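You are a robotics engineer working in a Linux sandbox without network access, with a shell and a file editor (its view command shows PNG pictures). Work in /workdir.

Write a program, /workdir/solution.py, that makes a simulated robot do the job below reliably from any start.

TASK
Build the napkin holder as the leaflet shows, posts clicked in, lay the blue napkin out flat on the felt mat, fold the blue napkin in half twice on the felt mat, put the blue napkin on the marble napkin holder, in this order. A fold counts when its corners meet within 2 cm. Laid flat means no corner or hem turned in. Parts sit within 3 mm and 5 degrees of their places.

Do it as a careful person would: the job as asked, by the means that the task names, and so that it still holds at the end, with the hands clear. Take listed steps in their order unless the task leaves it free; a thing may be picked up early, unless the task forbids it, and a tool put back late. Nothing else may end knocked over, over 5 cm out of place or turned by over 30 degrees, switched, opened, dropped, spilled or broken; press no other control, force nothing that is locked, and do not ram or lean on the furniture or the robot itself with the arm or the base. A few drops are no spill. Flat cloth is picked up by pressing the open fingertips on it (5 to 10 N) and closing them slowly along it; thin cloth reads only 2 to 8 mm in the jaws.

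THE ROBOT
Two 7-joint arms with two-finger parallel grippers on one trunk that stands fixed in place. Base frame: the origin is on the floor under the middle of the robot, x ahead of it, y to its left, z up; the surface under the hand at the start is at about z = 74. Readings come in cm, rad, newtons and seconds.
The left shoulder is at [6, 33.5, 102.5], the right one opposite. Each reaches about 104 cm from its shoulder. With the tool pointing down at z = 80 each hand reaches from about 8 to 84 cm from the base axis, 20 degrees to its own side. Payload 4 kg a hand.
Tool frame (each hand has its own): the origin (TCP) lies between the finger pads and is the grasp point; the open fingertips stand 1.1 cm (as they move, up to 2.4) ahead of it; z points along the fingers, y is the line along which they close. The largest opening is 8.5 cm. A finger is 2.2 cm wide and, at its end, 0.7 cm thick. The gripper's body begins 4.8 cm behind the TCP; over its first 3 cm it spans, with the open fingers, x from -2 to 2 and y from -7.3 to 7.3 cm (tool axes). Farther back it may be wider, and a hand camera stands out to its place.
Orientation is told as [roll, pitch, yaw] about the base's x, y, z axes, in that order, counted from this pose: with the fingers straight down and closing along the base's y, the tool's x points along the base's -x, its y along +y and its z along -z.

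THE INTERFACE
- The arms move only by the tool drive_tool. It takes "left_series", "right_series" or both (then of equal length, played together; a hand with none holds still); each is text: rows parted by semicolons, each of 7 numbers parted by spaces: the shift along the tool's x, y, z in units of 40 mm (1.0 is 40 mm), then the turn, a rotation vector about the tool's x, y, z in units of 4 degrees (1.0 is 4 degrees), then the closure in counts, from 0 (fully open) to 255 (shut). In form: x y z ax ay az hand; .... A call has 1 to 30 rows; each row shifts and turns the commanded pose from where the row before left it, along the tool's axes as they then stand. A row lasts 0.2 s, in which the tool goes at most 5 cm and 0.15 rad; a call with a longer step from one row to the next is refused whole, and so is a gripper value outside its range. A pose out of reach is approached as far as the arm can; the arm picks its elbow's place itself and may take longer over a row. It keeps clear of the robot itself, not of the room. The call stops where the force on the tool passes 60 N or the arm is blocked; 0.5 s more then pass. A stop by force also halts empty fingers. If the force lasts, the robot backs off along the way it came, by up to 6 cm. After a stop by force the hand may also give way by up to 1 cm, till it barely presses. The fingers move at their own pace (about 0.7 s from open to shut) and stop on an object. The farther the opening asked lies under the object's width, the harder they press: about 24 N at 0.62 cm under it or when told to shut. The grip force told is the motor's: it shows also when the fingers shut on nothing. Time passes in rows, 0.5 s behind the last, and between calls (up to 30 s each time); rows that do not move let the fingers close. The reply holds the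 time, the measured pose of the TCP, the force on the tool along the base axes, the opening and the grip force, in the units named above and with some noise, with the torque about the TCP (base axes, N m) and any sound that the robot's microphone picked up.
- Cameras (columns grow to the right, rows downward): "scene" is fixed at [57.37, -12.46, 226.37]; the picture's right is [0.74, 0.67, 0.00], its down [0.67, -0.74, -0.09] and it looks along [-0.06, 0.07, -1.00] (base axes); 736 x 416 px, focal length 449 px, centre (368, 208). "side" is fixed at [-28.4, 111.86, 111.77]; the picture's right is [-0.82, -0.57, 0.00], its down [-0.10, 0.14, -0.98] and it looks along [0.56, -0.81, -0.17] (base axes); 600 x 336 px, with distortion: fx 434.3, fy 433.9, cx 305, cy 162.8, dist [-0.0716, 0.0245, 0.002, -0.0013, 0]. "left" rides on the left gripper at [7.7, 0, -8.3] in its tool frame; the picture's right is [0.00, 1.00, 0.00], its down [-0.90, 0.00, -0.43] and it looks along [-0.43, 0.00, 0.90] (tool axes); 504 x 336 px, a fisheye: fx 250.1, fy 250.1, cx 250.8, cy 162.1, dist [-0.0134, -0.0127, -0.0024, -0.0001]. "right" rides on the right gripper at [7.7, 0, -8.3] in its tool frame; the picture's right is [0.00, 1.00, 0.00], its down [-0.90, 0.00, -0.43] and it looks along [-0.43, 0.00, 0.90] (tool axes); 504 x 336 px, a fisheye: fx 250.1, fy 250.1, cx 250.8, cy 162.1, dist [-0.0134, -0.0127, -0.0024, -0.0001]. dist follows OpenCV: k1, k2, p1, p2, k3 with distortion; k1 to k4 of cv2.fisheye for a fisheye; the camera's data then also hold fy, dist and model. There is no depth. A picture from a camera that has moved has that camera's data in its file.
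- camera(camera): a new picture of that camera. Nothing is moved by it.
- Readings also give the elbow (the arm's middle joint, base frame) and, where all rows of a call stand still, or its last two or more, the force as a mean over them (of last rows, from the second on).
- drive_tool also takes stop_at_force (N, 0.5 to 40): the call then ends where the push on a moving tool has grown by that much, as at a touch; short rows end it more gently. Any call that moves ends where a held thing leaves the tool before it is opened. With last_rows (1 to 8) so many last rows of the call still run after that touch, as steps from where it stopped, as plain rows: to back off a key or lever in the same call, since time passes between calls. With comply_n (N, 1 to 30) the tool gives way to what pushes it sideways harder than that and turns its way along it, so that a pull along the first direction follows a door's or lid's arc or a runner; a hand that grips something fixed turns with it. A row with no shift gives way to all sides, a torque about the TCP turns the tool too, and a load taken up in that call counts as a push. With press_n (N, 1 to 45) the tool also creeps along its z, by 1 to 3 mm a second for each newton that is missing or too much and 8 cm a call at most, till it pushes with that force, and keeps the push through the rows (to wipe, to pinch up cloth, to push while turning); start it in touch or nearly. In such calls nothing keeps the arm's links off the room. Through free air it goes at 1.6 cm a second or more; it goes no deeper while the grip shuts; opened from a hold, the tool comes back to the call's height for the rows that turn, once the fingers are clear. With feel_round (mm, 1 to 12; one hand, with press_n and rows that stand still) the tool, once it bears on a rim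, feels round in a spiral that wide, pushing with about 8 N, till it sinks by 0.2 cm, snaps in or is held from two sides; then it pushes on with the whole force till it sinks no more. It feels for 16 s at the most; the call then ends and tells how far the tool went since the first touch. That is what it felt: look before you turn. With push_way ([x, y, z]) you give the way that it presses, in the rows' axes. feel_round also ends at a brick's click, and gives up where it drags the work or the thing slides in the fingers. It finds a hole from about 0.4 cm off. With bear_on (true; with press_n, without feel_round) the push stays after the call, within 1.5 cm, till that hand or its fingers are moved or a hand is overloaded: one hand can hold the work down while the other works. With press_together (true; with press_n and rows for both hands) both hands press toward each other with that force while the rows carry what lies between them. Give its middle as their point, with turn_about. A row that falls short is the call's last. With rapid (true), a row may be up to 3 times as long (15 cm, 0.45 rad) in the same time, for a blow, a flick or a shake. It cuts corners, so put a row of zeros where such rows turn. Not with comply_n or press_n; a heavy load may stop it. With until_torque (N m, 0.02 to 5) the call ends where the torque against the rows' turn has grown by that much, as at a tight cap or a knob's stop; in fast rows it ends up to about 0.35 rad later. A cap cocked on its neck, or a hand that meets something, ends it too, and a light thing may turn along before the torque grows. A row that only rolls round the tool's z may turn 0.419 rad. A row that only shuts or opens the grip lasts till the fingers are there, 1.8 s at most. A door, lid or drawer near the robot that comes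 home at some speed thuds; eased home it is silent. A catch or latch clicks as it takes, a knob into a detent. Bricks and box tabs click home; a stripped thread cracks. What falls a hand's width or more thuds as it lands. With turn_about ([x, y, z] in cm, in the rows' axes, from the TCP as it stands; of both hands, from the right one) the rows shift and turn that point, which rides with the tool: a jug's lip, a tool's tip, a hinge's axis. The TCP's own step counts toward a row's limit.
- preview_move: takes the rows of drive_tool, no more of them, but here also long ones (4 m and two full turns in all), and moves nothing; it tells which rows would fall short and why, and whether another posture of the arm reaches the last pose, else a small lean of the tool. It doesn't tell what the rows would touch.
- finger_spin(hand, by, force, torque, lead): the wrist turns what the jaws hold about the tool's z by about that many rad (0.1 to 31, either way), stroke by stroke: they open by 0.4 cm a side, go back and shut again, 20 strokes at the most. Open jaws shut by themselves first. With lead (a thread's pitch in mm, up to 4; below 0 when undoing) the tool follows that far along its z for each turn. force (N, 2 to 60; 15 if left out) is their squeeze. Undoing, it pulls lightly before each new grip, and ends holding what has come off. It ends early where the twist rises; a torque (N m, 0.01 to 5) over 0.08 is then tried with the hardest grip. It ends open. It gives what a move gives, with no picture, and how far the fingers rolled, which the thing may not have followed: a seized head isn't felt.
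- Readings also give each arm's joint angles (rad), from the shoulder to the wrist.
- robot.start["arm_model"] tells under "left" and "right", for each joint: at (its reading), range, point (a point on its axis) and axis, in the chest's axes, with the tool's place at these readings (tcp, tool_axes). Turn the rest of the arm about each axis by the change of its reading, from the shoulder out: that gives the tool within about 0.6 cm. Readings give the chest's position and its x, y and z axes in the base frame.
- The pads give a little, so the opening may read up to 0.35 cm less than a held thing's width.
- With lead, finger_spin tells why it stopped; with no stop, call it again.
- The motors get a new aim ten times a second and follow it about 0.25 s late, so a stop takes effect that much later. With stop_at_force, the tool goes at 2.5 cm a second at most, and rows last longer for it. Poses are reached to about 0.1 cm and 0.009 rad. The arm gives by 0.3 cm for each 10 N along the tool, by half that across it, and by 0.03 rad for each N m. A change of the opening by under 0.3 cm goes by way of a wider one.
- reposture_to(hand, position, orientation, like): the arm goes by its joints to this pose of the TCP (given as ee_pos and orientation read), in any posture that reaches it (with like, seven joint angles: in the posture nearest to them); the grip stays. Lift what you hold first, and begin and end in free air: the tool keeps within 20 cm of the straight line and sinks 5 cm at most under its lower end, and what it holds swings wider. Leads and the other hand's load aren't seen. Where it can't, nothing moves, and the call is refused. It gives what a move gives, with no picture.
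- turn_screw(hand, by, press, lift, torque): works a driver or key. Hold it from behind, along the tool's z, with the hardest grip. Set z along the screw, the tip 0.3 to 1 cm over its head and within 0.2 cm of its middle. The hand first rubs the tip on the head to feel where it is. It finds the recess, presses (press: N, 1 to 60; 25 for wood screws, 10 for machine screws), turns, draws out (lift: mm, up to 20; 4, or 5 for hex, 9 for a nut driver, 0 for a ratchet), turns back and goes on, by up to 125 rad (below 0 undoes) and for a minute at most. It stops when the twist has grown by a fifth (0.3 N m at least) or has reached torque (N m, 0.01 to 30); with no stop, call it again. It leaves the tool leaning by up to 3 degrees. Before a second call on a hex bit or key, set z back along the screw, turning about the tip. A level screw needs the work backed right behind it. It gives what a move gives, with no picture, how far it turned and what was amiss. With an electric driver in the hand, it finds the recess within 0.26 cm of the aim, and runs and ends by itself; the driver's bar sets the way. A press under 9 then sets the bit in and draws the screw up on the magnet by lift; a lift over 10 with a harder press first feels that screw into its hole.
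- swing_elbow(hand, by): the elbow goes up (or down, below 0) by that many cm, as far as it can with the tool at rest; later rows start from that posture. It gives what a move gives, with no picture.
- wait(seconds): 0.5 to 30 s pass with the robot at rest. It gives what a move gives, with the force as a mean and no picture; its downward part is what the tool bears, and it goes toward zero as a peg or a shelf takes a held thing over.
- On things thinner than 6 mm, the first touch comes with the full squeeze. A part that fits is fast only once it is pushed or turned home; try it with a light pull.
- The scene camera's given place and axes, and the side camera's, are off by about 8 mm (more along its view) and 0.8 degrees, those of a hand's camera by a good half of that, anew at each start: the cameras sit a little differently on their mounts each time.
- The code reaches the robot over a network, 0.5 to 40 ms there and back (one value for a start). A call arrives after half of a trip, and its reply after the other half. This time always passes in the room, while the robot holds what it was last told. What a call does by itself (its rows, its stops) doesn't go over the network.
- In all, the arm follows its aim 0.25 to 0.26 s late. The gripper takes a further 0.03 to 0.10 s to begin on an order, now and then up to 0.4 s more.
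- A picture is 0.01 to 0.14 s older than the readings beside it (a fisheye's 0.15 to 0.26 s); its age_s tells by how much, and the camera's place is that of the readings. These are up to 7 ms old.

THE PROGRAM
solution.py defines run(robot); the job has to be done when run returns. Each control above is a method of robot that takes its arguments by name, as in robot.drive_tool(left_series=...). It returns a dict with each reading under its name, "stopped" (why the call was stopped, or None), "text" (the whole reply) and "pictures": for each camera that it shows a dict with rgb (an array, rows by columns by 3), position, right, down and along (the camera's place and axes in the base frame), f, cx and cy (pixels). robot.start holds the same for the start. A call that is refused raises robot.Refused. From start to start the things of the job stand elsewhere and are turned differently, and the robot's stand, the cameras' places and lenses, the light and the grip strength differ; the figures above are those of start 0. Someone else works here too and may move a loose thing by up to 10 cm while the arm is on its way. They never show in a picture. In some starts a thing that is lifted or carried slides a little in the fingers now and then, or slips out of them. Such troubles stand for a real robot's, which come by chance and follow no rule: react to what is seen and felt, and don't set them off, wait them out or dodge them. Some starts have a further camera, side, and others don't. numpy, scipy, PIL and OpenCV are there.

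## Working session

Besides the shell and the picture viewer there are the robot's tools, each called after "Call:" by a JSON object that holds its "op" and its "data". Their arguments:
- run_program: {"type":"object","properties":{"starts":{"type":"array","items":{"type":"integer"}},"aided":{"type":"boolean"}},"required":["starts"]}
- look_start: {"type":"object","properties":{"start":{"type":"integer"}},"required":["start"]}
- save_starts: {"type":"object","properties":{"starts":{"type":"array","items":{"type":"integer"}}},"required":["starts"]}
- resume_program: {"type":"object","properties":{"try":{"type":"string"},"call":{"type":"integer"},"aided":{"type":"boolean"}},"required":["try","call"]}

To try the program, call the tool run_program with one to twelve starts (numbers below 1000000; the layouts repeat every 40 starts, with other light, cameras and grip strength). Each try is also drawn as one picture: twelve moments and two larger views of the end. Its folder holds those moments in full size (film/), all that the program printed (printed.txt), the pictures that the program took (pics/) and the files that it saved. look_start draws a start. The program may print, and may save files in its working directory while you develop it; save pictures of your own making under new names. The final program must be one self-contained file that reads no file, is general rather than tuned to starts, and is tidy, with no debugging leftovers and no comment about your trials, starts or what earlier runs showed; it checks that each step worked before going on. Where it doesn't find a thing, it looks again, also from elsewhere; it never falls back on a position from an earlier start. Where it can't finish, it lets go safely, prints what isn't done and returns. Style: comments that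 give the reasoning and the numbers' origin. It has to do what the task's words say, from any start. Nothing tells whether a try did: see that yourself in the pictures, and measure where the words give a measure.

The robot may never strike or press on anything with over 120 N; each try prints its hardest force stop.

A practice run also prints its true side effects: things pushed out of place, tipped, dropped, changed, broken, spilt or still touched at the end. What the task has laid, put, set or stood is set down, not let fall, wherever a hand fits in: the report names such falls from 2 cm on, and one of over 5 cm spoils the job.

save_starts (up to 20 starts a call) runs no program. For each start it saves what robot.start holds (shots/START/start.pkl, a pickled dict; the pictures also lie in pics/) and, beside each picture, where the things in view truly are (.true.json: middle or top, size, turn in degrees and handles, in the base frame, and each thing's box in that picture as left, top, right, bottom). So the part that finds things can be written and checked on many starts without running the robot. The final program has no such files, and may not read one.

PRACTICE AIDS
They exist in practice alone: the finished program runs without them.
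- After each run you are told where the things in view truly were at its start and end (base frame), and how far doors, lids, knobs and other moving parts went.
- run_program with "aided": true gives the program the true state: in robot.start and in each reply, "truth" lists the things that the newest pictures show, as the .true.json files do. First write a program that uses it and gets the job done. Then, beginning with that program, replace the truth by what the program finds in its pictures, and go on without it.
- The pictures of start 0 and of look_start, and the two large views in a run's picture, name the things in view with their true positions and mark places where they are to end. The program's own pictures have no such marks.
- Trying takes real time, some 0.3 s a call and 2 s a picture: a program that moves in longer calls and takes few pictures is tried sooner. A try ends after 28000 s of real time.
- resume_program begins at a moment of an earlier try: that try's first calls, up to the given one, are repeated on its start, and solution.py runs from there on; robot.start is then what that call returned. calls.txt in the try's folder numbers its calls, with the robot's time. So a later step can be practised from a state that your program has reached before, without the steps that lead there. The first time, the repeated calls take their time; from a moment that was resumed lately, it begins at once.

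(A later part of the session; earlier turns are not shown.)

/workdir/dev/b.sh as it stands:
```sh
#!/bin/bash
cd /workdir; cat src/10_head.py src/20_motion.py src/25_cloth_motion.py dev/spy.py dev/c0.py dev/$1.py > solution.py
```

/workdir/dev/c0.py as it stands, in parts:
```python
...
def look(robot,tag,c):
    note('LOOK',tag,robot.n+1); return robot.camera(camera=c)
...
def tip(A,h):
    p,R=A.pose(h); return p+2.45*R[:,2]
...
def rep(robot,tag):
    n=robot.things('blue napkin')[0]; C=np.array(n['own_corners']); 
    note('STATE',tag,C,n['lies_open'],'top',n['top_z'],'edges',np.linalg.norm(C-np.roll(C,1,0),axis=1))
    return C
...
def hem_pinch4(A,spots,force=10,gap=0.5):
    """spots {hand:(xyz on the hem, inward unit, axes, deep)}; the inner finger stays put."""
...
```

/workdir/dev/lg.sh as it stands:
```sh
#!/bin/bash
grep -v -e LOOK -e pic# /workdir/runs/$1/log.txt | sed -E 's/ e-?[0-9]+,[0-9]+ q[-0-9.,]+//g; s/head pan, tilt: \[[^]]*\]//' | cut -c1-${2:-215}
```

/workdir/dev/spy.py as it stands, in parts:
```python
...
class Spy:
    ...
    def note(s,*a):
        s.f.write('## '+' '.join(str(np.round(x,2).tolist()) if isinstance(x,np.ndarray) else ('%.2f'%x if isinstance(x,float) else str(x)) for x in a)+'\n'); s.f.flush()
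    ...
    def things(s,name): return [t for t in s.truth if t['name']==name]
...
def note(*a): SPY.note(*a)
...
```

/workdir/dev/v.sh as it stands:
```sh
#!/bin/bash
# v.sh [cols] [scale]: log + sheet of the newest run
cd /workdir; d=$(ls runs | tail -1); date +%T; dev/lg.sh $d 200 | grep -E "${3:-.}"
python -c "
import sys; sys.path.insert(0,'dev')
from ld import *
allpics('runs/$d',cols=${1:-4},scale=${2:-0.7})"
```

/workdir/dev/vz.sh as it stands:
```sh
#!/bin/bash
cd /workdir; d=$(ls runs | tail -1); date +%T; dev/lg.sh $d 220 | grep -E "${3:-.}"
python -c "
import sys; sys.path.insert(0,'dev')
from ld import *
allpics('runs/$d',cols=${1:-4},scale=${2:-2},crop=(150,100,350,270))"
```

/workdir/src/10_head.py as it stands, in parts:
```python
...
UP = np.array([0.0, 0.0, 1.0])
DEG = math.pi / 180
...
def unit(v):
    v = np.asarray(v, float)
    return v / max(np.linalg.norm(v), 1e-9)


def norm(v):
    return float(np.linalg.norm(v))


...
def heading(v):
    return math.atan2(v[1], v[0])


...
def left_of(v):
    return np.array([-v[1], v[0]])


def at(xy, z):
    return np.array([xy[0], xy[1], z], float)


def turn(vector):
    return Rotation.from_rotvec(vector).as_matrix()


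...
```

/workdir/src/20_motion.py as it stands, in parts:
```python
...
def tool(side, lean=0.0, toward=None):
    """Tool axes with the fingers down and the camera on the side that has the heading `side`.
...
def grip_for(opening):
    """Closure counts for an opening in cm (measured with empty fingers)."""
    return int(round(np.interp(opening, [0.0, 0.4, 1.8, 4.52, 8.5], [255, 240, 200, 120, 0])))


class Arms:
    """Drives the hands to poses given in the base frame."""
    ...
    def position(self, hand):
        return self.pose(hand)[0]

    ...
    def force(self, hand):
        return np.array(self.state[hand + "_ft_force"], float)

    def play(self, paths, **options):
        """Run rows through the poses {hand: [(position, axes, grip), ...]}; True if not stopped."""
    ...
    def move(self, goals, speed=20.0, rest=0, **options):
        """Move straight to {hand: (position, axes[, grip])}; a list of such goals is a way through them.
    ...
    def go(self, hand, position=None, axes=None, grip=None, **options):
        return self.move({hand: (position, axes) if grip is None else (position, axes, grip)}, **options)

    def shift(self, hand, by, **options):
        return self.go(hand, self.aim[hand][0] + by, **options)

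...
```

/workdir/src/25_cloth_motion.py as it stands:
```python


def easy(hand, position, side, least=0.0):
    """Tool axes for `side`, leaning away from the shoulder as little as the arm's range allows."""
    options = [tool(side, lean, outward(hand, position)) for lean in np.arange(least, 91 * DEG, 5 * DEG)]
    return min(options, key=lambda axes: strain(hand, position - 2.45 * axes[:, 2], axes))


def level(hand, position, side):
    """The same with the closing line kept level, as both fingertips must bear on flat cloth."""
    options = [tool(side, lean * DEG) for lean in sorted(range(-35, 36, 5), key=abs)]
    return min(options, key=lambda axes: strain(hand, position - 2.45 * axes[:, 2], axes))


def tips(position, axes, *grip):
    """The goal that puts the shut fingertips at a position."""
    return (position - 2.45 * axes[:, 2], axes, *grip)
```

Call:
{"op": "resume_program", "data": {"try": "020_start1", "call": 208, "aided": true}}

```text
start 1: the program ran to its end; ended at 324 s after 31 calls; force stops 0; side effects: nh napkin is still touched; picture: runs/030_start1/film.png
truly, at the start (base frame, cm): brass rail middle [63.0, -22.7, 75.0], turned -171.0 degrees; brass rail middle [56.7, -2.1, 75.0], turned -150.0 degrees; brass post middle [78.1, -34.2, 78.3], turned 89.0 degrees; brass post middle [78.0, -39.7, 78.3], turned 89.0 degrees; brass post middle [77.9, -45.2, 78.3], turned 89.0 degrees; brass post middle [77.9, -50.7, 78.3], turned 89.0 degrees; blue napkin middle [71.1, 32.0, 75.9], its own corners [[64.8, 30.7, 74.3], [72.5, 20.6, 74.2], [68.6, 38.1, 77.1], [67.8, 43.5, 74.1]], 19% lying open; felt mat top [62.8, -3.0, 74.5], turned -90.0 degrees; marble napkin holder top [58.5, -40.0, 75.5], turned -90.0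 degrees; napkin holder middle [58.5, -40.0, 75.4], turned -90.0 degrees; post block middle [78.0, -42.4, 74.8], turned -1.0 degrees; napkin holder leaflet middle [92.9, -33.1, 87.3], turned -93.0 degrees
truly, at the end (base frame, cm): brass rail middle [58.4, -44.1, 76.1], turned 180.0 degrees; brass rail middle [58.4, -35.9, 76.1], turned -180.0 degrees; brass post middle [78.1, -34.2, 78.3], turned 89.0 degrees; brass post middle [78.0, -39.7, 78.3], turned 89.0 degrees; brass post middle [77.9, -45.2, 78.3], turned 89.0 degrees; brass post middle [77.9, -50.7, 78.3], turned 89.0 degrees; blue napkin middle [53.0, -1.6, 75.9], its own corners [[61.1, 14.9, 74.7], [53.2, -16.6, 74.6], [55.6, -18.2, 74.9], [62.1, 15.2, 74.6]], 41% lying open; felt mat top [62.8, -3.0, 74.5], turned -90.0 degrees; marble napkin holder top [58.5, -40.0, 75.5], turned -90.0 degrees; napkin holder middle [58.5, -40.0, 75.4], turned -90.0 degrees; post block middle [78.0, -42.4, 74.8], turned -1.0 degrees; napkin holder leaflet middle [92.9, -33.1, 87.3], turned -93.0 degrees
```

```bash
cd /workdir; dev/v.sh 4 0.75 'STATE|drive|Trace|Error'
```

```text
00:01:01
## STATE begin [[61.1, 15.6, 74.7], [61.8, -20.8, 74.8], [62.4, -20.9, 74.7], [62.4, 15.6, 74.6]] 0.50 top 76.00 edges [1.3, 36.41, 0.62, 36.5]
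2 300.3 (2) drive  | R [64.48, -24.81, 97.61] [-0.1, -0.2, -179.2] F[0.2, 0.3, -0.2] o3.00/0 
3 301.5 (3) drive  | L [43.94, -11.06, 92.13] [-0.1, 27.9, -179.3] F[0.1, 0.1, 0.4] o8.49/0 
4 302.8 (4) drive  | L [43.91, -19.81, 82.24] [-0.6, 28.2, -179.4] F[1.1, -0.2, -0.6] o3.53/0 
5 303.9 (4) drive  | L [44.01, -19.67, 78.04] [-0.9, 27.9, -179.7] F[0.1, -0.5, -0.9] o3.53/0 
6 305.3 (7) drive {'stop_at_force': 3} | L [44.08, -19.87, 77.16] [-0.8, 27.9, -179.7] F[-0.2, 0.4, 0.6] o3.53/0 stopped in row 4 (left hand): FORCE
7 307.8 (15) drive {'press_n': 8} | L [44.21, -19.03, 77.49] [0.1, 28.5, -179.6] F[-1.1, -3.8, 10.4] o0.57/19 
8 308.9 (19) drive  | L [44.2, -18.6, 77.31] [0.0, 28.3, -179.7] F[-1.8, -1.8, 4.3] o0.21/8 
10 310.6 (25) drive  | R [60.38, -20.03, 82.78] [2.9, -0.1, -179.3] F[-0.4, 0.0, 0.0] o4.00/0 
11 311.7 (28) drive  | R [60.72, -19.85, 77.67] [2.9, -0.3, -179.3] F[-0.4, 0.6, 0.2] o4.00/0 
12 312.9 (32) drive {'stop_at_force': 2} | R [60.66, -19.87, 77.06] [3.1, -0.1, -179.4] F[0.4, -0.4, 1.3] o4.00/0 stopped in row 3 (right hand): FORCE
## STATE down [[60.9, 15.0, 74.7], [60.8, -21.6, 74.9], [61.9, -21.5, 74.7], [62.0, 15.2, 74.6]] 0.49 top 76.60 edges [1.12, 36.6, 1.12, 36.7]
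14 314.7 (39) drive  | L [44.48, -15.2, 81.53] [-0.2, 27.6, -179.4] F[1.8, 0.3, -1.0] o0.21/7 
## STATE s3 [[60.9, 15.0, 74.7], [60.0, -20.7, 76.3], [61.2, -20.8, 75.3], [62.0, 15.2, 74.6]] 0.46 top 80.40 edges [1.12, 35.75, 1.57, 36.02]
17 316.0 (45) drive  | L [44.55, -13.64, 83.72] [-0.1, 28.3, -179.4] F[1.9, -1.0, -1.6] o0.21/7 
## STATE s5 [[61.1, 14.9, 74.7], [58.2, -20.3, 75.8], [59.7, -20.7, 75.0], [62.1, 15.2, 74.6]] 0.45 top 82.60 edges [1.05, 35.34, 1.75, 35.98]
20 317.4 (50) drive  | L [44.71, -11.66, 85.32] [-0.1, 28.3, -179.4] F[-0.2, -0.7, 0.7] o0.21/7 
## STATE s7 [[61.1, 14.9, 74.7], [55.3, -18.9, 75.8], [58.4, -19.9, 75.3], [62.1, 15.2, 74.6]] 0.43 top 84.20 edges [1.05, 34.31, 3.3, 35.3]
23 318.8 (55) drive  | L [44.95, -9.73, 86.18] [-0.1, 28.3, -179.4] F[-0.2, -0.1, -0.9] o0.21/7 
## STATE s9 [[61.1, 14.9, 74.7], [53.2, -16.6, 74.6], [55.6, -18.2, 74.9], [62.1, 15.2, 74.6]] 0.41 top 85.00 edges [1.05, 32.48, 2.9, 34.03]
26 321.2 (62) drive  | R [60.5, -17.81, 77.24] [3.0, 0.3, -179.7] F[0.4, 0.6, -0.2] o0.00/22 
## STATE shut [[61.1, 14.9, 74.7], [53.2, -16.6, 74.6], [55.6, -18.2, 74.9], [62.1, 15.2, 74.6]] 0.41 top 85.00 edges [1.05, 32.48, 2.9, 34.03]
29 323.6 (69) drive  | R [60.45, -11.82, 85.87] [-0.1, 0.5, -179.8] F[0.0, 0.6, -0.2] o0.00/22 
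## STATE up [[61.1, 14.9, 74.7], [53.2, -16.6, 74.6], [55.6, -18.2, 74.9], [62.1, 15.2, 74.6]] 0.41 top 85.00 edges [1.05, 32.48, 2.9, 34.03]
```

View /workdir/tmp/a.png

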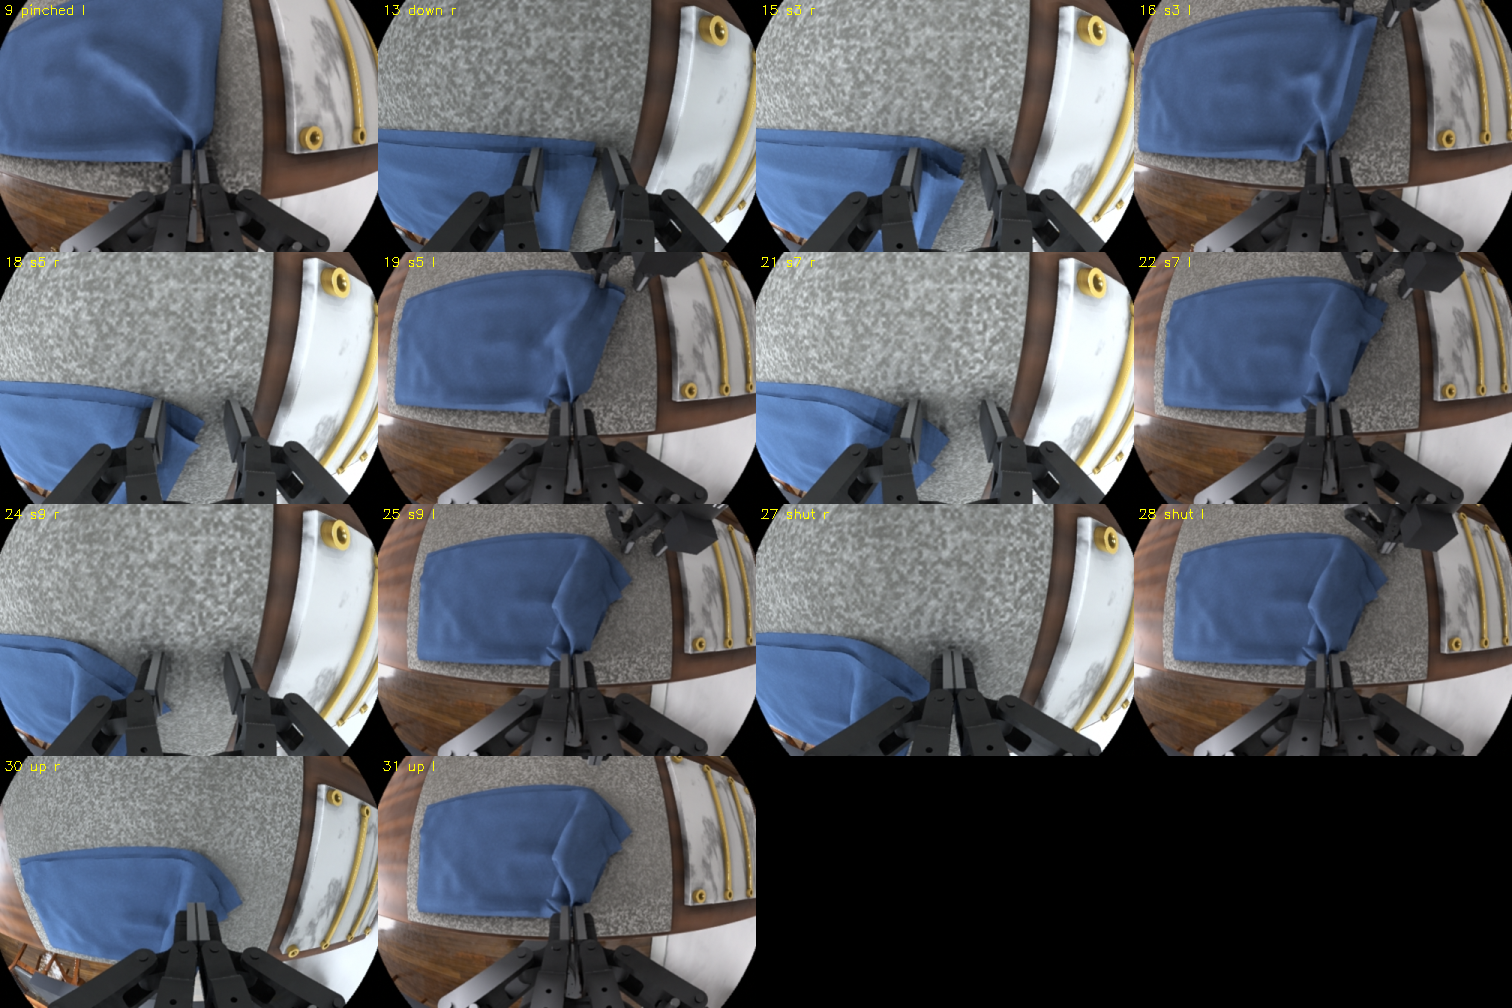

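```bash
cd /workdir; cat > dev/c18.py <<'EOF'
def main(robot):
    A=Arms(robot); L,R='left','right'; D=DEG
    look(robot,'x','scene'); mx,my,_=robot.things('felt mat')[0]['top']
    C=rep(robot,'begin')
    o=np.argsort(C[:,1]); a=C[o[:2],:2].mean(0); b=C[o[2:],:2].mean(0)
    u=unit(b-a); w=-left_of(u); sd=heading(w); u3=at(u,0); w3=at(w,0)
    F=a-w*18.5+u*1.2
    A.go(R,*tips(at(a+(4,-4),95),tool(sd)))
    V=tool(sd+90*D)
    A.go(L,*tips(at(F+(0,5),90),V))
    hem_pinch4(A,{L:(at(F,74.5),w,turn(-at(left_of(w),0)*0.5*D)@V,2.6)},force=6)
    look(robot,'pinched',L); p=tip(A,L); rep(robot,'pinched')
    V2=turn(-at(left_of(w),0)*28*D)@V
    A.go(L,*tips(p+UP*1.5,V2),speed=8)
    op=4.0; deep=2.8
    RL=turn(-at(left_of(u),0)*-3*D)@tool(sd)
    c=a-w*1.5+u*(deep-op/2)
    A.go(R,*tips(at(c,82),RL,grip_for(op))); A.go(R,*tips(at(c,75.5),RL),speed=10)
    A.go(R,*tips(at(c,73.8),RL),speed=3,stop_at_force=2)
    A.go(R,rest=3,press_n=6,bear_on=True); look(robot,'down',R); look(robot,'down',L); rep(robot,'down')
    pin=at(a-w*1.5+u*deep,74.6); r=norm(pin-p)
    for s,z in ((0,4),(2,6),(4,7.5),(6,8)):
        q=pin+u3*s+UP*z-w3*math.sqrt(r*r-s*s-z*z)
        A.go(L,*tips(q,turn(-at(left_of(u),0)*-z*4*D)@V2),speed=8,rest=2); look(robot,'s%d'%s,R); look(robot,'s%d'%s,L); rep(robot,'s%d'%s); note('AT',robot.n,A.force(R))
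    q=A.position(R)
    A.aim[R]=(q,A.aim[R][1])
    A.play({R:[(q+u3*k*op/2+UP*0.1*min(1,2*k),RL,grip_for(op*(1-k))) for k in np.r_[np.linspace(0,1,8)[1:],1,1]]})
    look(robot,'shut',R); look(robot,'shut',L); rep(robot,'shut')
    A.move({R:tips(pin+u3*6+UP*8,tool(sd)),L:(A.aim[L][0]-w3*3,None)},speed=8,rest=2)
    look(robot,'up',R); look(robot,'up',L); rep(robot,'up')
EOF
dev/b.sh c18
```

```text
(no output)
```

Call:
{"op": "resume_program", "data": {"try": "020_start1", "call": 208, "aided": true}}

```text
start 1: the program ran to its end; ended at 336 s after 35 calls; force stops 0; side effects: none; picture: runs/031_start1/film.png
truly, at the start (base frame, cm): brass rail middle [63.0, -22.7, 75.0], turned -171.0 degrees; brass rail middle [56.7, -2.1, 75.0], turned -150.0 degrees; brass post middle [78.1, -34.2, 78.3], turned 89.0 degrees; brass post middle [78.0, -39.7, 78.3], turned 89.0 degrees; brass post middle [77.9, -45.2, 78.3], turned 89.0 degrees; brass post middle [77.9, -50.7, 78.3], turned 89.0 degrees; blue napkin middle [71.1, 32.0, 75.9], its own corners [[64.8, 30.7, 74.3], [72.5, 20.6, 74.2], [68.6, 38.1, 77.1], [67.8, 43.5, 74.1]], 19% lying open; felt mat top [62.8, -3.0, 74.5], turned -90.0 degrees; marble napkin holder top [58.5, -40.0, 75.5], turned -90.0 degrees; napkin holder middle [58.5, -40.0, 75.4], turned -90.0 degrees; post block middle [78.0, -42.4, 74.8], turned -1.0 degrees; napkin holder leaflet middle [92.9, -33.1, 87.3], turned -93.0 degrees
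truly, at the end (base frame, cm): brass rail middle [58.4, -44.1, 76.1], turned 180.0 degrees; brass rail middle [58.4, -35.9, 76.1], turned -180.0 degrees; brass post middle [78.1, -34.2, 78.3], turned 89.0 degrees; brass post middle [78.0, -39.7, 78.3], turned 89.0 degrees; brass post middle [77.9, -45.2, 78.3], turned 89.0 degrees; brass post middle [77.9, -50.7, 78.3], turned 89.0 degrees; blue napkin middle [53.7, -2.5, 74.7], its own corners [[62.2, 15.2, 74.7], [61.6, -20.8, 74.8], [62.4, -20.9, 74.7], [62.4, 15.6, 74.6]], 50% lying open; felt mat top [62.8, -3.0, 74.5], turned -90.0 degrees; marble napkin holder top [58.5, -40.0, 75.5], turned -90.0 degrees; napkin holder middle [58.5, -40.0, 75.4], turned -90.0 degrees; post block middle [78.0, -42.4, 74.8], turned -1.0 degrees; napkin holder leaflet middle [92.9, -33.1, 87.3], turned -93.0 degrees
```

```bash
cd /workdir; dev/v.sh 4 0.75 'STATE|drive|Trace|Error'
```

```text
00:06:44
## STATE begin [[61.1, 15.6, 74.7], [61.8, -20.8, 74.8], [62.4, -20.9, 74.7], [62.4, 15.6, 74.6]] 0.50 top 76.00 edges [1.3, 36.41, 0.62, 36.5]
2 300.2 (2) drive  | R [65.96, -24.82, 97.58] [-0.1, -0.3, -179.4] F[0.0, 0.6, 0.1] o3.00/0 
3 303.1 (4) drive  | L [43.52, -14.85, 92.32] [0.3, 0.1, -89.4] F[-0.9, 0.5, -0.1] o8.49/0 
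4 304.4 (5) drive  | L [44.56, -19.79, 81.92] [0.3, 0.1, -89.4] F[1.2, 0.0, -1.0] o3.13/0 
5 305.5 (6) drive  | L [44.61, -19.65, 77.74] [0.3, 0.1, -89.4] F[0.2, -0.5, 0.0] o3.13/0 
6 306.8 (11) drive {'stop_at_force': 3} | L [44.64, -19.85, 77.01] [0.4, 0.1, -89.4] F[-0.6, 0.9, 1.3] o3.13/0 stopped in row 4 (left hand): FORCE
7 309.3 (18) drive {'press_n': 6} | L [45.79, -20.02, 77.05] [0.5, 0.1, -89.7] F[-1.0, 0.5, 4.8] o0.00/24 
8 310.5 (21) drive  | L [45.88, -19.82, 77.07] [0.5, 0.2, -89.6] F[-1.5, -1.1, 2.6] o0.00/24 
## STATE pinched [[61.1, 15.6, 74.7], [61.8, -20.8, 74.8], [62.4, -20.9, 74.7], [62.4, 15.6, 74.6]] 0.50 top 76.00 edges [1.3, 36.41, 0.62, 36.5]
10 312.0 (26) drive  | L [44.73, -19.84, 78.23] [28.1, -0.1, -89.2] F[0.6, -0.2, -0.4] o0.00/24 
11 313.3 (27) drive  | R [60.55, -19.77, 84.51] [2.9, 0.1, -179.5] F[0.8, 0.3, 1.0] o3.95/0 
12 314.6 (28) drive  | R [60.38, -19.69, 78.13] [2.9, -0.1, -179.5] F[-0.1, 0.4, -0.2] o3.95/0 
13 316.0 (31) drive {'stop_at_force': 2} | R [60.5, -19.94, 77.04] [2.8, 0.0, -179.5] F[1.5, 0.4, 0.6] o3.95/0 stopped in row 4 (right hand): FORCE
14 317.3 (35) drive {'press_n': 6, 'bear_on': True} | R [60.51, -19.96, 77.0] [2.6, 0.1, -179.4] F[0.1, -0.5, 5.9] o4.03/1 
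## STATE down [[61.1, 15.6, 74.7], [61.8, -20.8, 74.9], [62.4, -20.9, 74.7], [62.4, 15.6, 74.6]] 0.50 top 76.00 edges [1.3, 36.41, 0.64, 36.5]
17 323.9 (55) drive  | L [45.05, -18.23, 79.94] [-21.3, -22.0, 26.4] F[-1.4, -0.7, 0.2] o0.00/24 
18 327.4 (65) drive  | L [45.17, -17.67, 80.74] [28.3, -16.1, -89.4] F[0.4, -0.2, 0.4] o0.00/24 
## STATE s0 [[61.1, 15.6, 74.7], [61.9, -20.8, 74.9], [62.4, -20.9, 74.7], [62.4, 15.6, 74.6]] 0.50 top 76.00 edges [1.3, 36.41, 0.55, 36.5]
21 328.8 (70) drive  | L [45.96, -15.45, 82.43] [28.3, -24.0, -89.8] F[0.4, -0.4, 1.2] o0.00/24 
## STATE s2 [[61.1, 15.6, 74.7], [61.9, -20.8, 74.9], [62.4, -20.9, 74.7], [62.4, 15.6, 74.6]] 0.50 top 76.00 edges [1.3, 36.41, 0.55, 36.5]
24 330.2 (75) drive  | L [47.28, -13.21, 83.95] [28.0, -29.9, -89.4] F[0.2, 0.5, -0.2] o0.00/24 
## STATE s4 [[61.1, 15.6, 74.7], [61.9, -20.8, 74.9], [62.4, -20.9, 74.7], [62.4, 15.6, 74.6]] 0.50 top 76.00 edges [1.3, 36.41, 0.55, 36.5]
27 331.6 (80) drive  | L [48.49, -10.91, 84.43] [27.9, -32.0, -89.1] F[-0.2, -0.2, -0.5] o0.00/25 
## STATE s6 [[61.1, 15.6, 74.7], [61.9, -20.8, 74.9], [62.4, -20.9, 74.7], [62.4, 15.6, 74.6]] 0.50 top 76.00 edges [1.3, 36.41, 0.55, 36.5]
30 334.0 (90) drive  | R [60.57, -18.21, 77.06] [3.7, -0.1, -179.4] F[-0.7, -1.4, 5.2] o0.00/18 
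## STATE shut [[62.2, 15.2, 74.7], [61.6, -20.9, 74.9], [62.4, -20.9, 74.7], [62.4, 15.6, 74.6]] 0.50 top 75.80 edges [0.46, 36.11, 0.82, 36.5]
33 336.4 (95) drive  | L [45.45, -11.02, 84.45] [27.9, -32.0, -89.2] F[-0.2, 0.5, -0.1] o0.00/24 | R [60.52, -12.05, 84.66] [0.3, -0.2, -179.5] F[-1.0, 0.9, 0.0] o0.00/18 
## STATE up [[62.2, 15.2, 74.7], [61.6, -20.8, 74.8], [62.4, -20.9, 74.7], [62.4, 15.6, 74.6]] 0.50 top 75.90 edges [0.46, 36.01, 0.81, 36.5]
```

View /workdir/tmp/a.png

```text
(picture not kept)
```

```bash
cd /workdir; for r in 021 022 023 024 025 026 027; do echo == $r; dev/lg.sh ${r}_start1 200 | grep -E 'STATE|press' | cut -c1-190; done
```

```text
== 021
## STATE begin [[61.1, 15.6, 74.7], [61.8, -20.8, 74.8], [62.4, -20.9, 74.7], [62.4, 15.6, 74.6]] 0.50 top 76.00 edges [1.3, 36.41, 0.62, 36.5]
9 310.2 (16) drive {'press_n': 6} | L [45.02, -19.04, 77.21] [0.7, 28.4, -179.2] F[0.7, -3.3, 6.4] o0.63/6 | R [60.58, -18.91, 77.06] [-4.8, 0.4, -179.3] F[-0.6, -2.3, 5.2] o0.66/4 
## STATE pinched2 [[61.1, 15.6, 74.7], [61.5, -18.7, 75.7], [62.3, -19.3, 74.5], [62.4, 15.6, 74.6]] 0.49 top 76.00 edges [1.3, 34.32, 1.56, 34.9]
## STATE mid [[61.1, 15.6, 74.7], [61.2, -10.4, 83.2], [57.5, -19.2, 74.9], [62.4, 15.6, 74.6]] 0.43 top 83.20 edges [1.3, 27.35, 12.65, 35.14]
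## STATE down2 [[61.9, 16.2, 74.6], [60.8, 13.9, 76.1], [54.3, 1.5, 75.6], [62.4, 15.6, 74.6]] 0.27 top 77.50 edges [0.78, 2.96, 14.01, 16.29]
## STATE f2 [[61.9, 16.2, 74.6], [61.4, 15.0, 75.3], [54.2, 1.5, 75.5], [62.4, 15.6, 74.6]] 0.27 top 77.50 edges [0.78, 1.48, 15.3, 16.34]
== 022
## STATE begin [[61.1, 15.6, 74.7], [61.8, -20.8, 74.8], [62.4, -20.9, 74.7], [62.4, 15.6, 74.6]] 0.50 top 76.00 edges [1.3, 36.41, 0.62, 36.5]
6 306.1 (15) drive {'press_n': 6} | L [59.68, 13.54, 77.08] [-0.2, 0.0, 179.8] F[-1.4, 2.1, 7.2] o0.41/4 
18 324.6 (61) drive {'press_n': 8} | R [60.34, -18.82, 77.08] [-1.8, 0.3, 179.9] F[0.0, -4.2, 7.9] o0.16/30 
30 343.2 (101) drive {'press_n': 10} | R [60.17, -8.86, 77.05] [-0.4, -0.3, 89.9] F[2.1, -1.1, 9.3] o0.22/30 
42 362.0 (139) drive {'press_n': 10} | L [59.38, 3.83, 77.03] [-1.6, -0.4, -89.9] F[3.5, -0.5, 7.0] o0.23/30 
== 023
## STATE begin [[61.1, 15.6, 74.7], [61.8, -20.8, 74.8], [62.4, -20.9, 74.7], [62.4, 15.6, 74.6]] 0.50 top 76.00 edges [1.3, 36.41, 0.62, 36.5]
9 310.8 (22) drive {'press_n': 10} | L [45.42, -18.98, 77.23] [0.5, 28.5, -179.1] F[2.1, -3.2, 9.6] o0.27/6 | R [60.57, -17.64, 77.07] [-2.1, 0.4, -179.5] F[-1.9, -4.8, 10.2] o0.62/4 
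## STATE pinched2 [[62.1, 15.2, 74.7], [61.4, -17.3, 74.7], [61.5, -18.3, 74.7], [62.4, 15.6, 74.6]] 0.48 top 76.20 edges [0.51, 32.51, 1.0, 33.91]
## STATE mid [[62.1, 15.2, 74.7], [61.1, -9.6, 82.2], [57.4, -19.6, 74.6], [62.4, 15.6, 74.6]] 0.43 top 83.70 edges [0.51, 25.93, 13.09, 35.55]
## STATE down2 [[62.2, 15.4, 74.7], [60.9, 12.4, 75.4], [50.3, -0.2, 76.1], [62.4, 15.6, 74.6]] 0.26 top 78.00 edges [0.3, 3.34, 16.48, 19.96]
## STATE f2 [[62.2, 15.4, 74.7], [60.7, 15.3, 76.4], [48.5, 3.0, 75.2], [62.4, 15.6, 74.6]] 0.26 top 78.00 edges [0.3, 2.27, 17.37, 18.77]
== 024
## STATE begin [[61.1, 15.6, 74.7], [61.8, -20.8, 74.8], [62.4, -20.9, 74.7], [62.4, 15.6, 74.6]] 0.50 top 76.00 edges [1.3, 36.41, 0.62, 36.5]
6 306.9 (13) drive {'press_n': 22} | L [59.91, 14.39, 76.85] [1.3, 0.3, 179.9] F[-6.5, 0.7, 21.9] o3.55/4 | R [60.61, -19.07, 76.8] [-1.3, 0.3, -179.8] F[-5.0, -1.1, 19.6] o4.19/4 
7 308.4 (18) drive {'press_n': 22} | L [59.95, 13.49, 76.96] [1.6, 0.4, 179.8] F[-5.9, 1.1, 22.8] o1.77/4 | R [60.78, -17.98, 76.95] [-1.5, 0.6, -179.5] F[-3.4, -0.3, 21.0] o2.06/3 
## STATE k [[61.5, 14.3, 74.6], [61.9, -18.8, 76.4], [62.2, -18.9, 74.5], [62.0, 14.3, 74.5]] 0.48 top 76.40 edges [0.51, 33.15, 1.93, 33.2]
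10 310.7 (28) drive {'press_n': 6} | L [59.95, 13.09, 77.07] [1.0, 0.2, -179.7] F[0.3, 1.5, 5.4] o0.17/17 | R [60.72, -17.44, 77.07] [-1.0, 0.4, -180.0] F[-0.4, -3.2, 7.0] o1.11/28 
## STATE k [[61.7, 13.1, 74.9], [61.8, -17.9, 76.5], [62.1, -18.1, 74.6], [61.9, 13.9, 74.6]] 0.47 top 76.90 edges [0.88, 31.04, 1.93, 32.0]
## STATE up [[61.5, 10.1, 79.9], [61.5, -14.8, 81.6], [61.9, -16.0, 79.8], [62.1, 15.2, 74.7]] 0.44 top 81.90 edges [7.31, 24.96, 2.2, 31.61]
== 025
## STATE begin [[61.1, 15.6, 74.7], [61.8, -20.8, 74.8], [62.4, -20.9, 74.7], [62.4, 15.6, 74.6]] 0.50 top 76.00 edges [1.3, 36.41, 0.62, 36.5]
6 305.8 (10) drive {'press_n': 20} | L [59.66, 13.7, 76.67] [1.0, 0.2, 179.9] F[-6.9, 1.1, 20.8] o4.84/6 | R [60.58, -18.57, 76.59] [-1.1, 0.2, -179.8] F[-5.8, -2.3, 19.7] o5.24/6 
7 307.8 (16) drive {'press_n': 20} | L [59.75, 12.51, 76.92] [1.5, 0.2, 179.7] F[-5.3, 0.1, 21.0] o2.57/3 | R [60.74, -17.36, 76.94] [-1.8, 0.5, -179.7] F[-5.2, -2.1, 18.9] o2.45/4 
## STATE k [[61.4, 13.5, 75.0], [61.9, -18.4, 75.0], [62.6, -18.4, 74.6], [62.2, 13.9, 75.0]] 0.48 top 76.50 edges [0.89, 31.9, 0.81, 32.3]
10 309.6 (22) drive {'press_n': 6} | L [59.76, 11.92, 77.05] [0.9, 0.4, -179.7] F[0.1, 2.0, 5.7] o0.75/9 | R [60.7, -16.49, 77.08] [-1.0, 0.3, 179.9] F[0.8, -3.2, 4.8] o1.00/28 
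## STATE k [[61.4, 12.2, 75.1], [61.8, -16.8, 75.0], [62.5, -16.7, 74.9], [62.1, 12.9, 75.0]] 0.47 top 76.70 edges [0.99, 29.0, 0.71, 29.6]
## STATE up [[61.3, 8.9, 80.0], [61.6, -13.7, 80.0], [62.1, -19.5, 75.8], [62.1, 9.6, 79.6]] 0.43 top 81.70 edges [1.14, 22.6, 7.18, 29.35]
== 026
## STATE begin [[61.1, 15.6, 74.7], [61.8, -20.8, 74.8], [62.4, -20.9, 74.7], [62.4, 15.6, 74.6]] 0.50 top 76.00 edges [1.3, 36.41, 0.62, 36.5]
9 311.2 (20) drive {'press_n': 7} | L [44.79, -18.95, 77.27] [1.0, 28.2, -179.1] F[0.8, -2.7, 6.3] o0.37/3 | R [60.8, -19.03, 77.08] [0.5, 0.0, -179.6] F[-1.2, -2.5, 6.9] o0.00/15 
## STATE pinched2 [[60.6, 14.9, 74.7], [61.7, -19.9, 74.6], [62.1, -20.8, 74.5], [61.5, 15.2, 74.6]] 0.48 top 76.50 edges [0.95, 34.82, 0.99, 36.01]
## STATE down2 [[60.6, 14.9, 74.7], [60.5, -21.4, 74.8], [61.3, -21.3, 74.7], [61.5, 15.2, 74.6]] 0.48 top 77.00 edges [0.95, 36.3, 0.81, 36.5]
## STATE flap [[60.6, 14.9, 74.7], [60.6, -21.4, 74.9], [61.3, -21.3, 74.8], [61.5, 15.2, 74.6]] 0.48 top 76.70 edges [0.95, 36.3, 0.71, 36.5]
26 331.9 (54) drive {'press_n': 5} | R [60.63, -18.79, 77.07] [1.1, 0.0, 178.7] F[-1.7, -2.4, 5.6] o0.20/20 
## STATE pinched3 [[60.9, 14.6, 74.7], [60.1, -18.6, 75.9], [61.3, -21.2, 74.9], [61.5, 15.2, 74.6]] 0.48 top 76.70 edges [0.85, 33.23, 3.03, 36.4]
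## STATE down3 [[60.9, 14.7, 74.7], [60.6, 0.7, 76.2], [61.3, -21.2, 75.0], [61.5, 15.2, 74.6]] 0.44 top 77.80 edges [0.79, 14.08, 21.94, 36.4]
## STATE f2 [[60.9, 14.7, 74.7], [60.3, 2.3, 75.7], [61.3, -21.2, 75.1], [61.5, 15.2, 74.6]] 0.44 top 77.70 edges [0.79, 12.45, 23.53, 36.4]
== 027
## STATE flat [[44.7, 15.2, 74.8], [44.4, -20.8, 75.0], [80.7, -21.2, 75.2], [80.8, 15.3, 74.7]] 0.97 top 76.00 edges [36.1, 36.0, 36.3, 36.5]
7 283.4 (14) drive {'press_n': 10} | L [47.45, 13.79, 77.02] [0.9, 0.2, -90.0] F[-2.5, 1.2, 9.6] o0.21/8 | R [47.36, -19.43, 77.05] [-0.1, -0.1, 90.0] F[-4.3, -0.8, 9.8] o0.17/9 
## STATE pinched [[47.4, 14.1, 76.1], [47.4, -20.5, 75.9], [80.7, -21.2, 75.2], [80.8, 15.3, 74.7]] 0.94 top 76.30 edges [33.45, 34.6, 33.31, 36.5]
## STATE high [[36.2, 14.1, 92.8], [36.3, -20.6, 92.6], [62.9, -19.6, 75.2], [61.1, 16.8, 74.7]] 0.74 top 92.80 edges [30.9, 34.7, 31.8, 36.45]
## STATE down [[58.4, 15.6, 76.2], [59.8, -19.5, 76.2], [63.1, -19.4, 75.5], [61.2, 16.8, 74.7]] 0.51 top 76.50 edges [3.4, 35.13, 3.37, 36.26]
## STATE open [[60.7, 16.5, 75.6], [61.9, -19.0, 75.2], [63.3, -19.5, 74.9], [61.2, 16.8, 74.7]] 0.50 top 76.10 edges [1.07, 35.52, 1.52, 36.36]
## STATE f1 [[64.9, 16.5, 75.1], [65.5, -18.8, 74.8], [63.3, -19.5, 74.6], [61.3, 16.8, 74.6]] 0.52 top 75.80 edges [3.65, 35.31, 2.32, 36.36]
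```

```bash
cd /workdir; cat > dev/c19.py <<'EOF'
def main(robot):
    A=Arms(robot); L,R='left','right'; D=DEG
    look(robot,'x','scene'); C=rep(robot,'begin')
    for h,(p,u,outer,op,al,f,n,drift) in TR.items():
        U=at(u,0); ax=turn(-at(left_of(u),0)*al*D)@tool(0); P=at(p,74.5)+U*(outer+op/2)
        A.go(h,*tips(P+UP*8,ax,grip_for(op))); A.go(h,*tips(P+UP*0.8,ax),speed=10)
        A.go(h,*tips(P-UP*1.0,ax),speed=3,stop_at_force=3)
        A.go(h,rest=2,press_n=f); look(robot,'down',h)
        k0=0
        for ks in (np.linspace(0,.6,int(n*.6)+1)[1:],np.r_[np.linspace(.6,1,int(n*.4)+1)[1:],1,1]):
            A.play({h:[(A.aim[h][0]+U*(k-k0)*op/2*drift,A.aim[h][1],grip_for(op*(1-k))) for k in ks]},press_n=f); k0=ks[-1]
            look(robot,'k%.1f'%k0,h); rep(robot,'k')
        A.go(h,A.position(h)+UP*0.3,rest=2)
        A.shift(h,UP*5+U*3,speed=8,rest=2); look(robot,'up',h); rep(robot,'up')
TR={'left':((61.1,15.6),(0,-1),0.5,2.8,0.3,8,7,0.9),'right':((60.5,-20.85),(0,1),-0.4,3.5,1.0,10,35,0.95)}
EOF
dev/b.sh c19
```

```text
(no output)
```

Call:
{"op": "resume_program", "data": {"try": "020_start1", "call": 208, "aided": true}}

```text
start 1: the program ran to its end; ended at 333 s after 25 calls; force stops 0; side effects: nh napkin is still touched; picture: runs/032_start1/film.png
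truly, at the start (base frame, cm): brass rail middle [63.0, -22.7, 75.0], turned -171.0 degrees; brass rail middle [56.7, -2.1, 75.0], turned -150.0 degrees; brass post middle [78.1, -34.2, 78.3], turned 89.0 degrees; brass post middle [78.0, -39.7, 78.3], turned 89.0 degrees; brass post middle [77.9, -45.2, 78.3], turned 89.0 degrees; brass post middle [77.9, -50.7, 78.3], turned 89.0 degrees; blue napkin middle [71.1, 32.0, 75.9], its own corners [[64.8, 30.7, 74.3], [72.5, 20.6, 74.2], [68.6, 38.1, 77.1], [67.8, 43.5, 74.1]], 19% lying open; felt mat top [62.8, -3.0, 74.5], turned -90.0 degrees; marble napkin holder top [58.5, -40.0, 75.5], turned -90.0 degrees; napkin holder middle [58.5, -40.0, 75.4], turned -90.0 degrees; post block middle [78.0, -42.4, 74.8], turned -1.0 degrees; napkin holder leaflet middle [92.9, -33.1, 87.3], turned -93.0 degrees
truly, at the end (base frame, cm): brass rail middle [58.4, -44.1, 76.1], turned 180.0 degrees; brass rail middle [58.4, -35.9, 76.1], turned -180.0 degrees; brass post middle [78.1, -34.2, 78.3], turned 89.0 degrees; brass post middle [78.0, -39.7, 78.3], turned 89.0 degrees; brass post middle [77.9, -45.2, 78.3], turned 89.0 degrees; brass post middle [77.9, -50.7, 78.3], turned 89.0 degrees; blue napkin middle [54.4, -2.5, 75.3], its own corners [[61.0, 10.1, 76.7], [61.4, -15.0, 79.9], [62.4, -20.3, 74.8], [62.4, 15.6, 74.7]], 47% lying open; felt mat top [62.8, -3.0, 74.5], turned -90.0 degrees; marble napkin holder top [58.5, -40.0, 75.5], turned -90.0 degrees; napkin holder middle [58.5, -40.0, 75.4], turned -90.0 degrees; post block middle [78.0, -42.4, 74.8], turned -1.0 degrees; napkin holder leaflet middle [92.9, -33.1, 87.3], turned -93.0 degrees
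```

```bash
cd /workdir; dev/vz.sh 4 1.8 'STATE|drive|Trace|Error'
```

```text
00:14:43
## STATE begin [[61.1, 15.6, 74.7], [61.8, -20.8, 74.8], [62.4, -20.9, 74.7], [62.4, 15.6, 74.6]] 0.50 top 76.00 edges [1.3, 36.41, 0.62, 36.5]
2 300.3 (3) drive  | L [60.86, 13.63, 85.11] [0.4, -0.2, -180.0] F[-0.4, 0.0, 1.0] o2.87/0 
3 301.6 (5) drive  | L [61.1, 13.67, 77.67] [0.0, 0.2, -180.0] F[0.6, 0.0, 0.0] o2.87/0 
4 302.8 (9) drive {'stop_at_force': 3} | L [61.2, 13.76, 77.07] [0.0, 0.2, -180.0] F[0.2, 0.3, 1.1] o2.87/0 stopped in row 3 (left hand): FORCE
5 303.9 (13) drive {'press_n': 8} | L [61.25, 13.76, 77.03] [0.1, 0.3, -180.0] F[-1.8, 0.3, 8.2] o2.87/0 
7 305.2 (21) drive {'press_n': 8} | L [61.41, 13.21, 77.11] [0.1, 0.7, -179.9] F[-1.2, 3.0, 10.5] o1.15/0 
## STATE k [[61.4, 14.2, 74.6], [62.0, -20.5, 74.8], [62.4, -20.9, 74.7], [62.4, 15.6, 74.6]] 0.50 top 76.60 edges [1.72, 34.71, 0.57, 36.5]
9 306.6 (30) drive {'press_n': 8} | L [61.45, 12.73, 77.06] [-0.1, 0.4, -179.7] F[0.2, 2.8, 8.4] o0.12/27 
## STATE k [[61.5, 13.5, 74.6], [62.1, -20.4, 74.8], [62.4, -20.9, 74.7], [62.4, 15.6, 74.7]] 0.50 top 76.20 edges [2.29, 33.91, 0.59, 36.5]
11 307.8 (38) drive  | L [61.28, 12.62, 77.1] [-0.1, 0.5, -179.8] F[0.8, 0.1, 2.4] o0.12/27 
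12 309.5 (47) drive  | L [61.29, 9.54, 82.05] [0.2, 0.1, -179.8] F[-0.8, 0.3, -0.2] o0.09/26 
## STATE up [[61.0, 9.9, 76.6], [62.1, -20.4, 74.8], [62.4, -20.9, 74.7], [62.4, 15.6, 74.7]] 0.50 top 80.00 edges [6.17, 30.37, 0.59, 36.5]
14 311.4 (56) drive  | R [60.7, -19.44, 84.83] [-0.9, -0.1, 179.9] F[0.6, -0.2, 1.0] o3.50/0 
15 312.8 (62) drive  | R [60.45, -19.52, 77.81] [-1.0, 0.1, 179.9] F[-0.8, -0.5, -0.4] o3.50/0 
16 314.0 (67) drive {'stop_at_force': 3} | R [60.49, -19.54, 76.97] [-1.1, 0.1, 179.9] F[0.0, -0.6, 1.2] o3.50/0 stopped in row 3 (right hand): FORCE
17 315.2 (72) drive {'press_n': 10} | R [60.51, -19.34, 76.85] [-1.4, 0.2, -179.9] F[-4.2, -0.2, 10.0] o3.62/2 
19 327.0 (116) drive {'press_n': 10} | R [60.6, -18.46, 77.07] [-1.0, 0.3, 179.8] F[-1.8, -0.8, 9.2] o1.45/0 
## STATE k [[60.9, 10.0, 76.7], [61.9, -19.0, 74.7], [62.2, -19.6, 74.5], [62.4, 15.6, 74.7]] 0.48 top 80.00 edges [6.13, 29.09, 0.7, 35.2]
21 329.9 (129) drive {'press_n': 10} | R [60.65, -18.14, 77.1] [-1.3, 0.4, 179.7] F[0.9, 0.2, 1.5] o0.73/0 stopped in row 9 (right hand): the held thing left the tool
## STATE k [[61.0, 10.1, 76.7], [61.4, -18.4, 74.6], [62.4, -20.1, 74.6], [62.4, 15.6, 74.7]] 0.48 top 80.00 edges [6.02, 28.58, 1.97, 35.7]
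23 331.1 (136) drive  | R [60.66, -18.1, 77.29] [-1.3, 0.4, 179.7] F[0.3, -0.4, -0.5] o0.19/22 
24 332.8 (144) drive  | R [60.61, -15.07, 82.38] [-1.3, 0.4, 179.7] F[-0.3, 0.3, -0.6] o0.19/22 
## STATE up [[61.0, 10.1, 76.7], [61.4, -15.0, 79.9], [62.4, -20.3, 74.8], [62.4, 15.6, 74.7]] 0.47 top 81.60 edges [6.02, 25.31, 7.42, 35.9]
```

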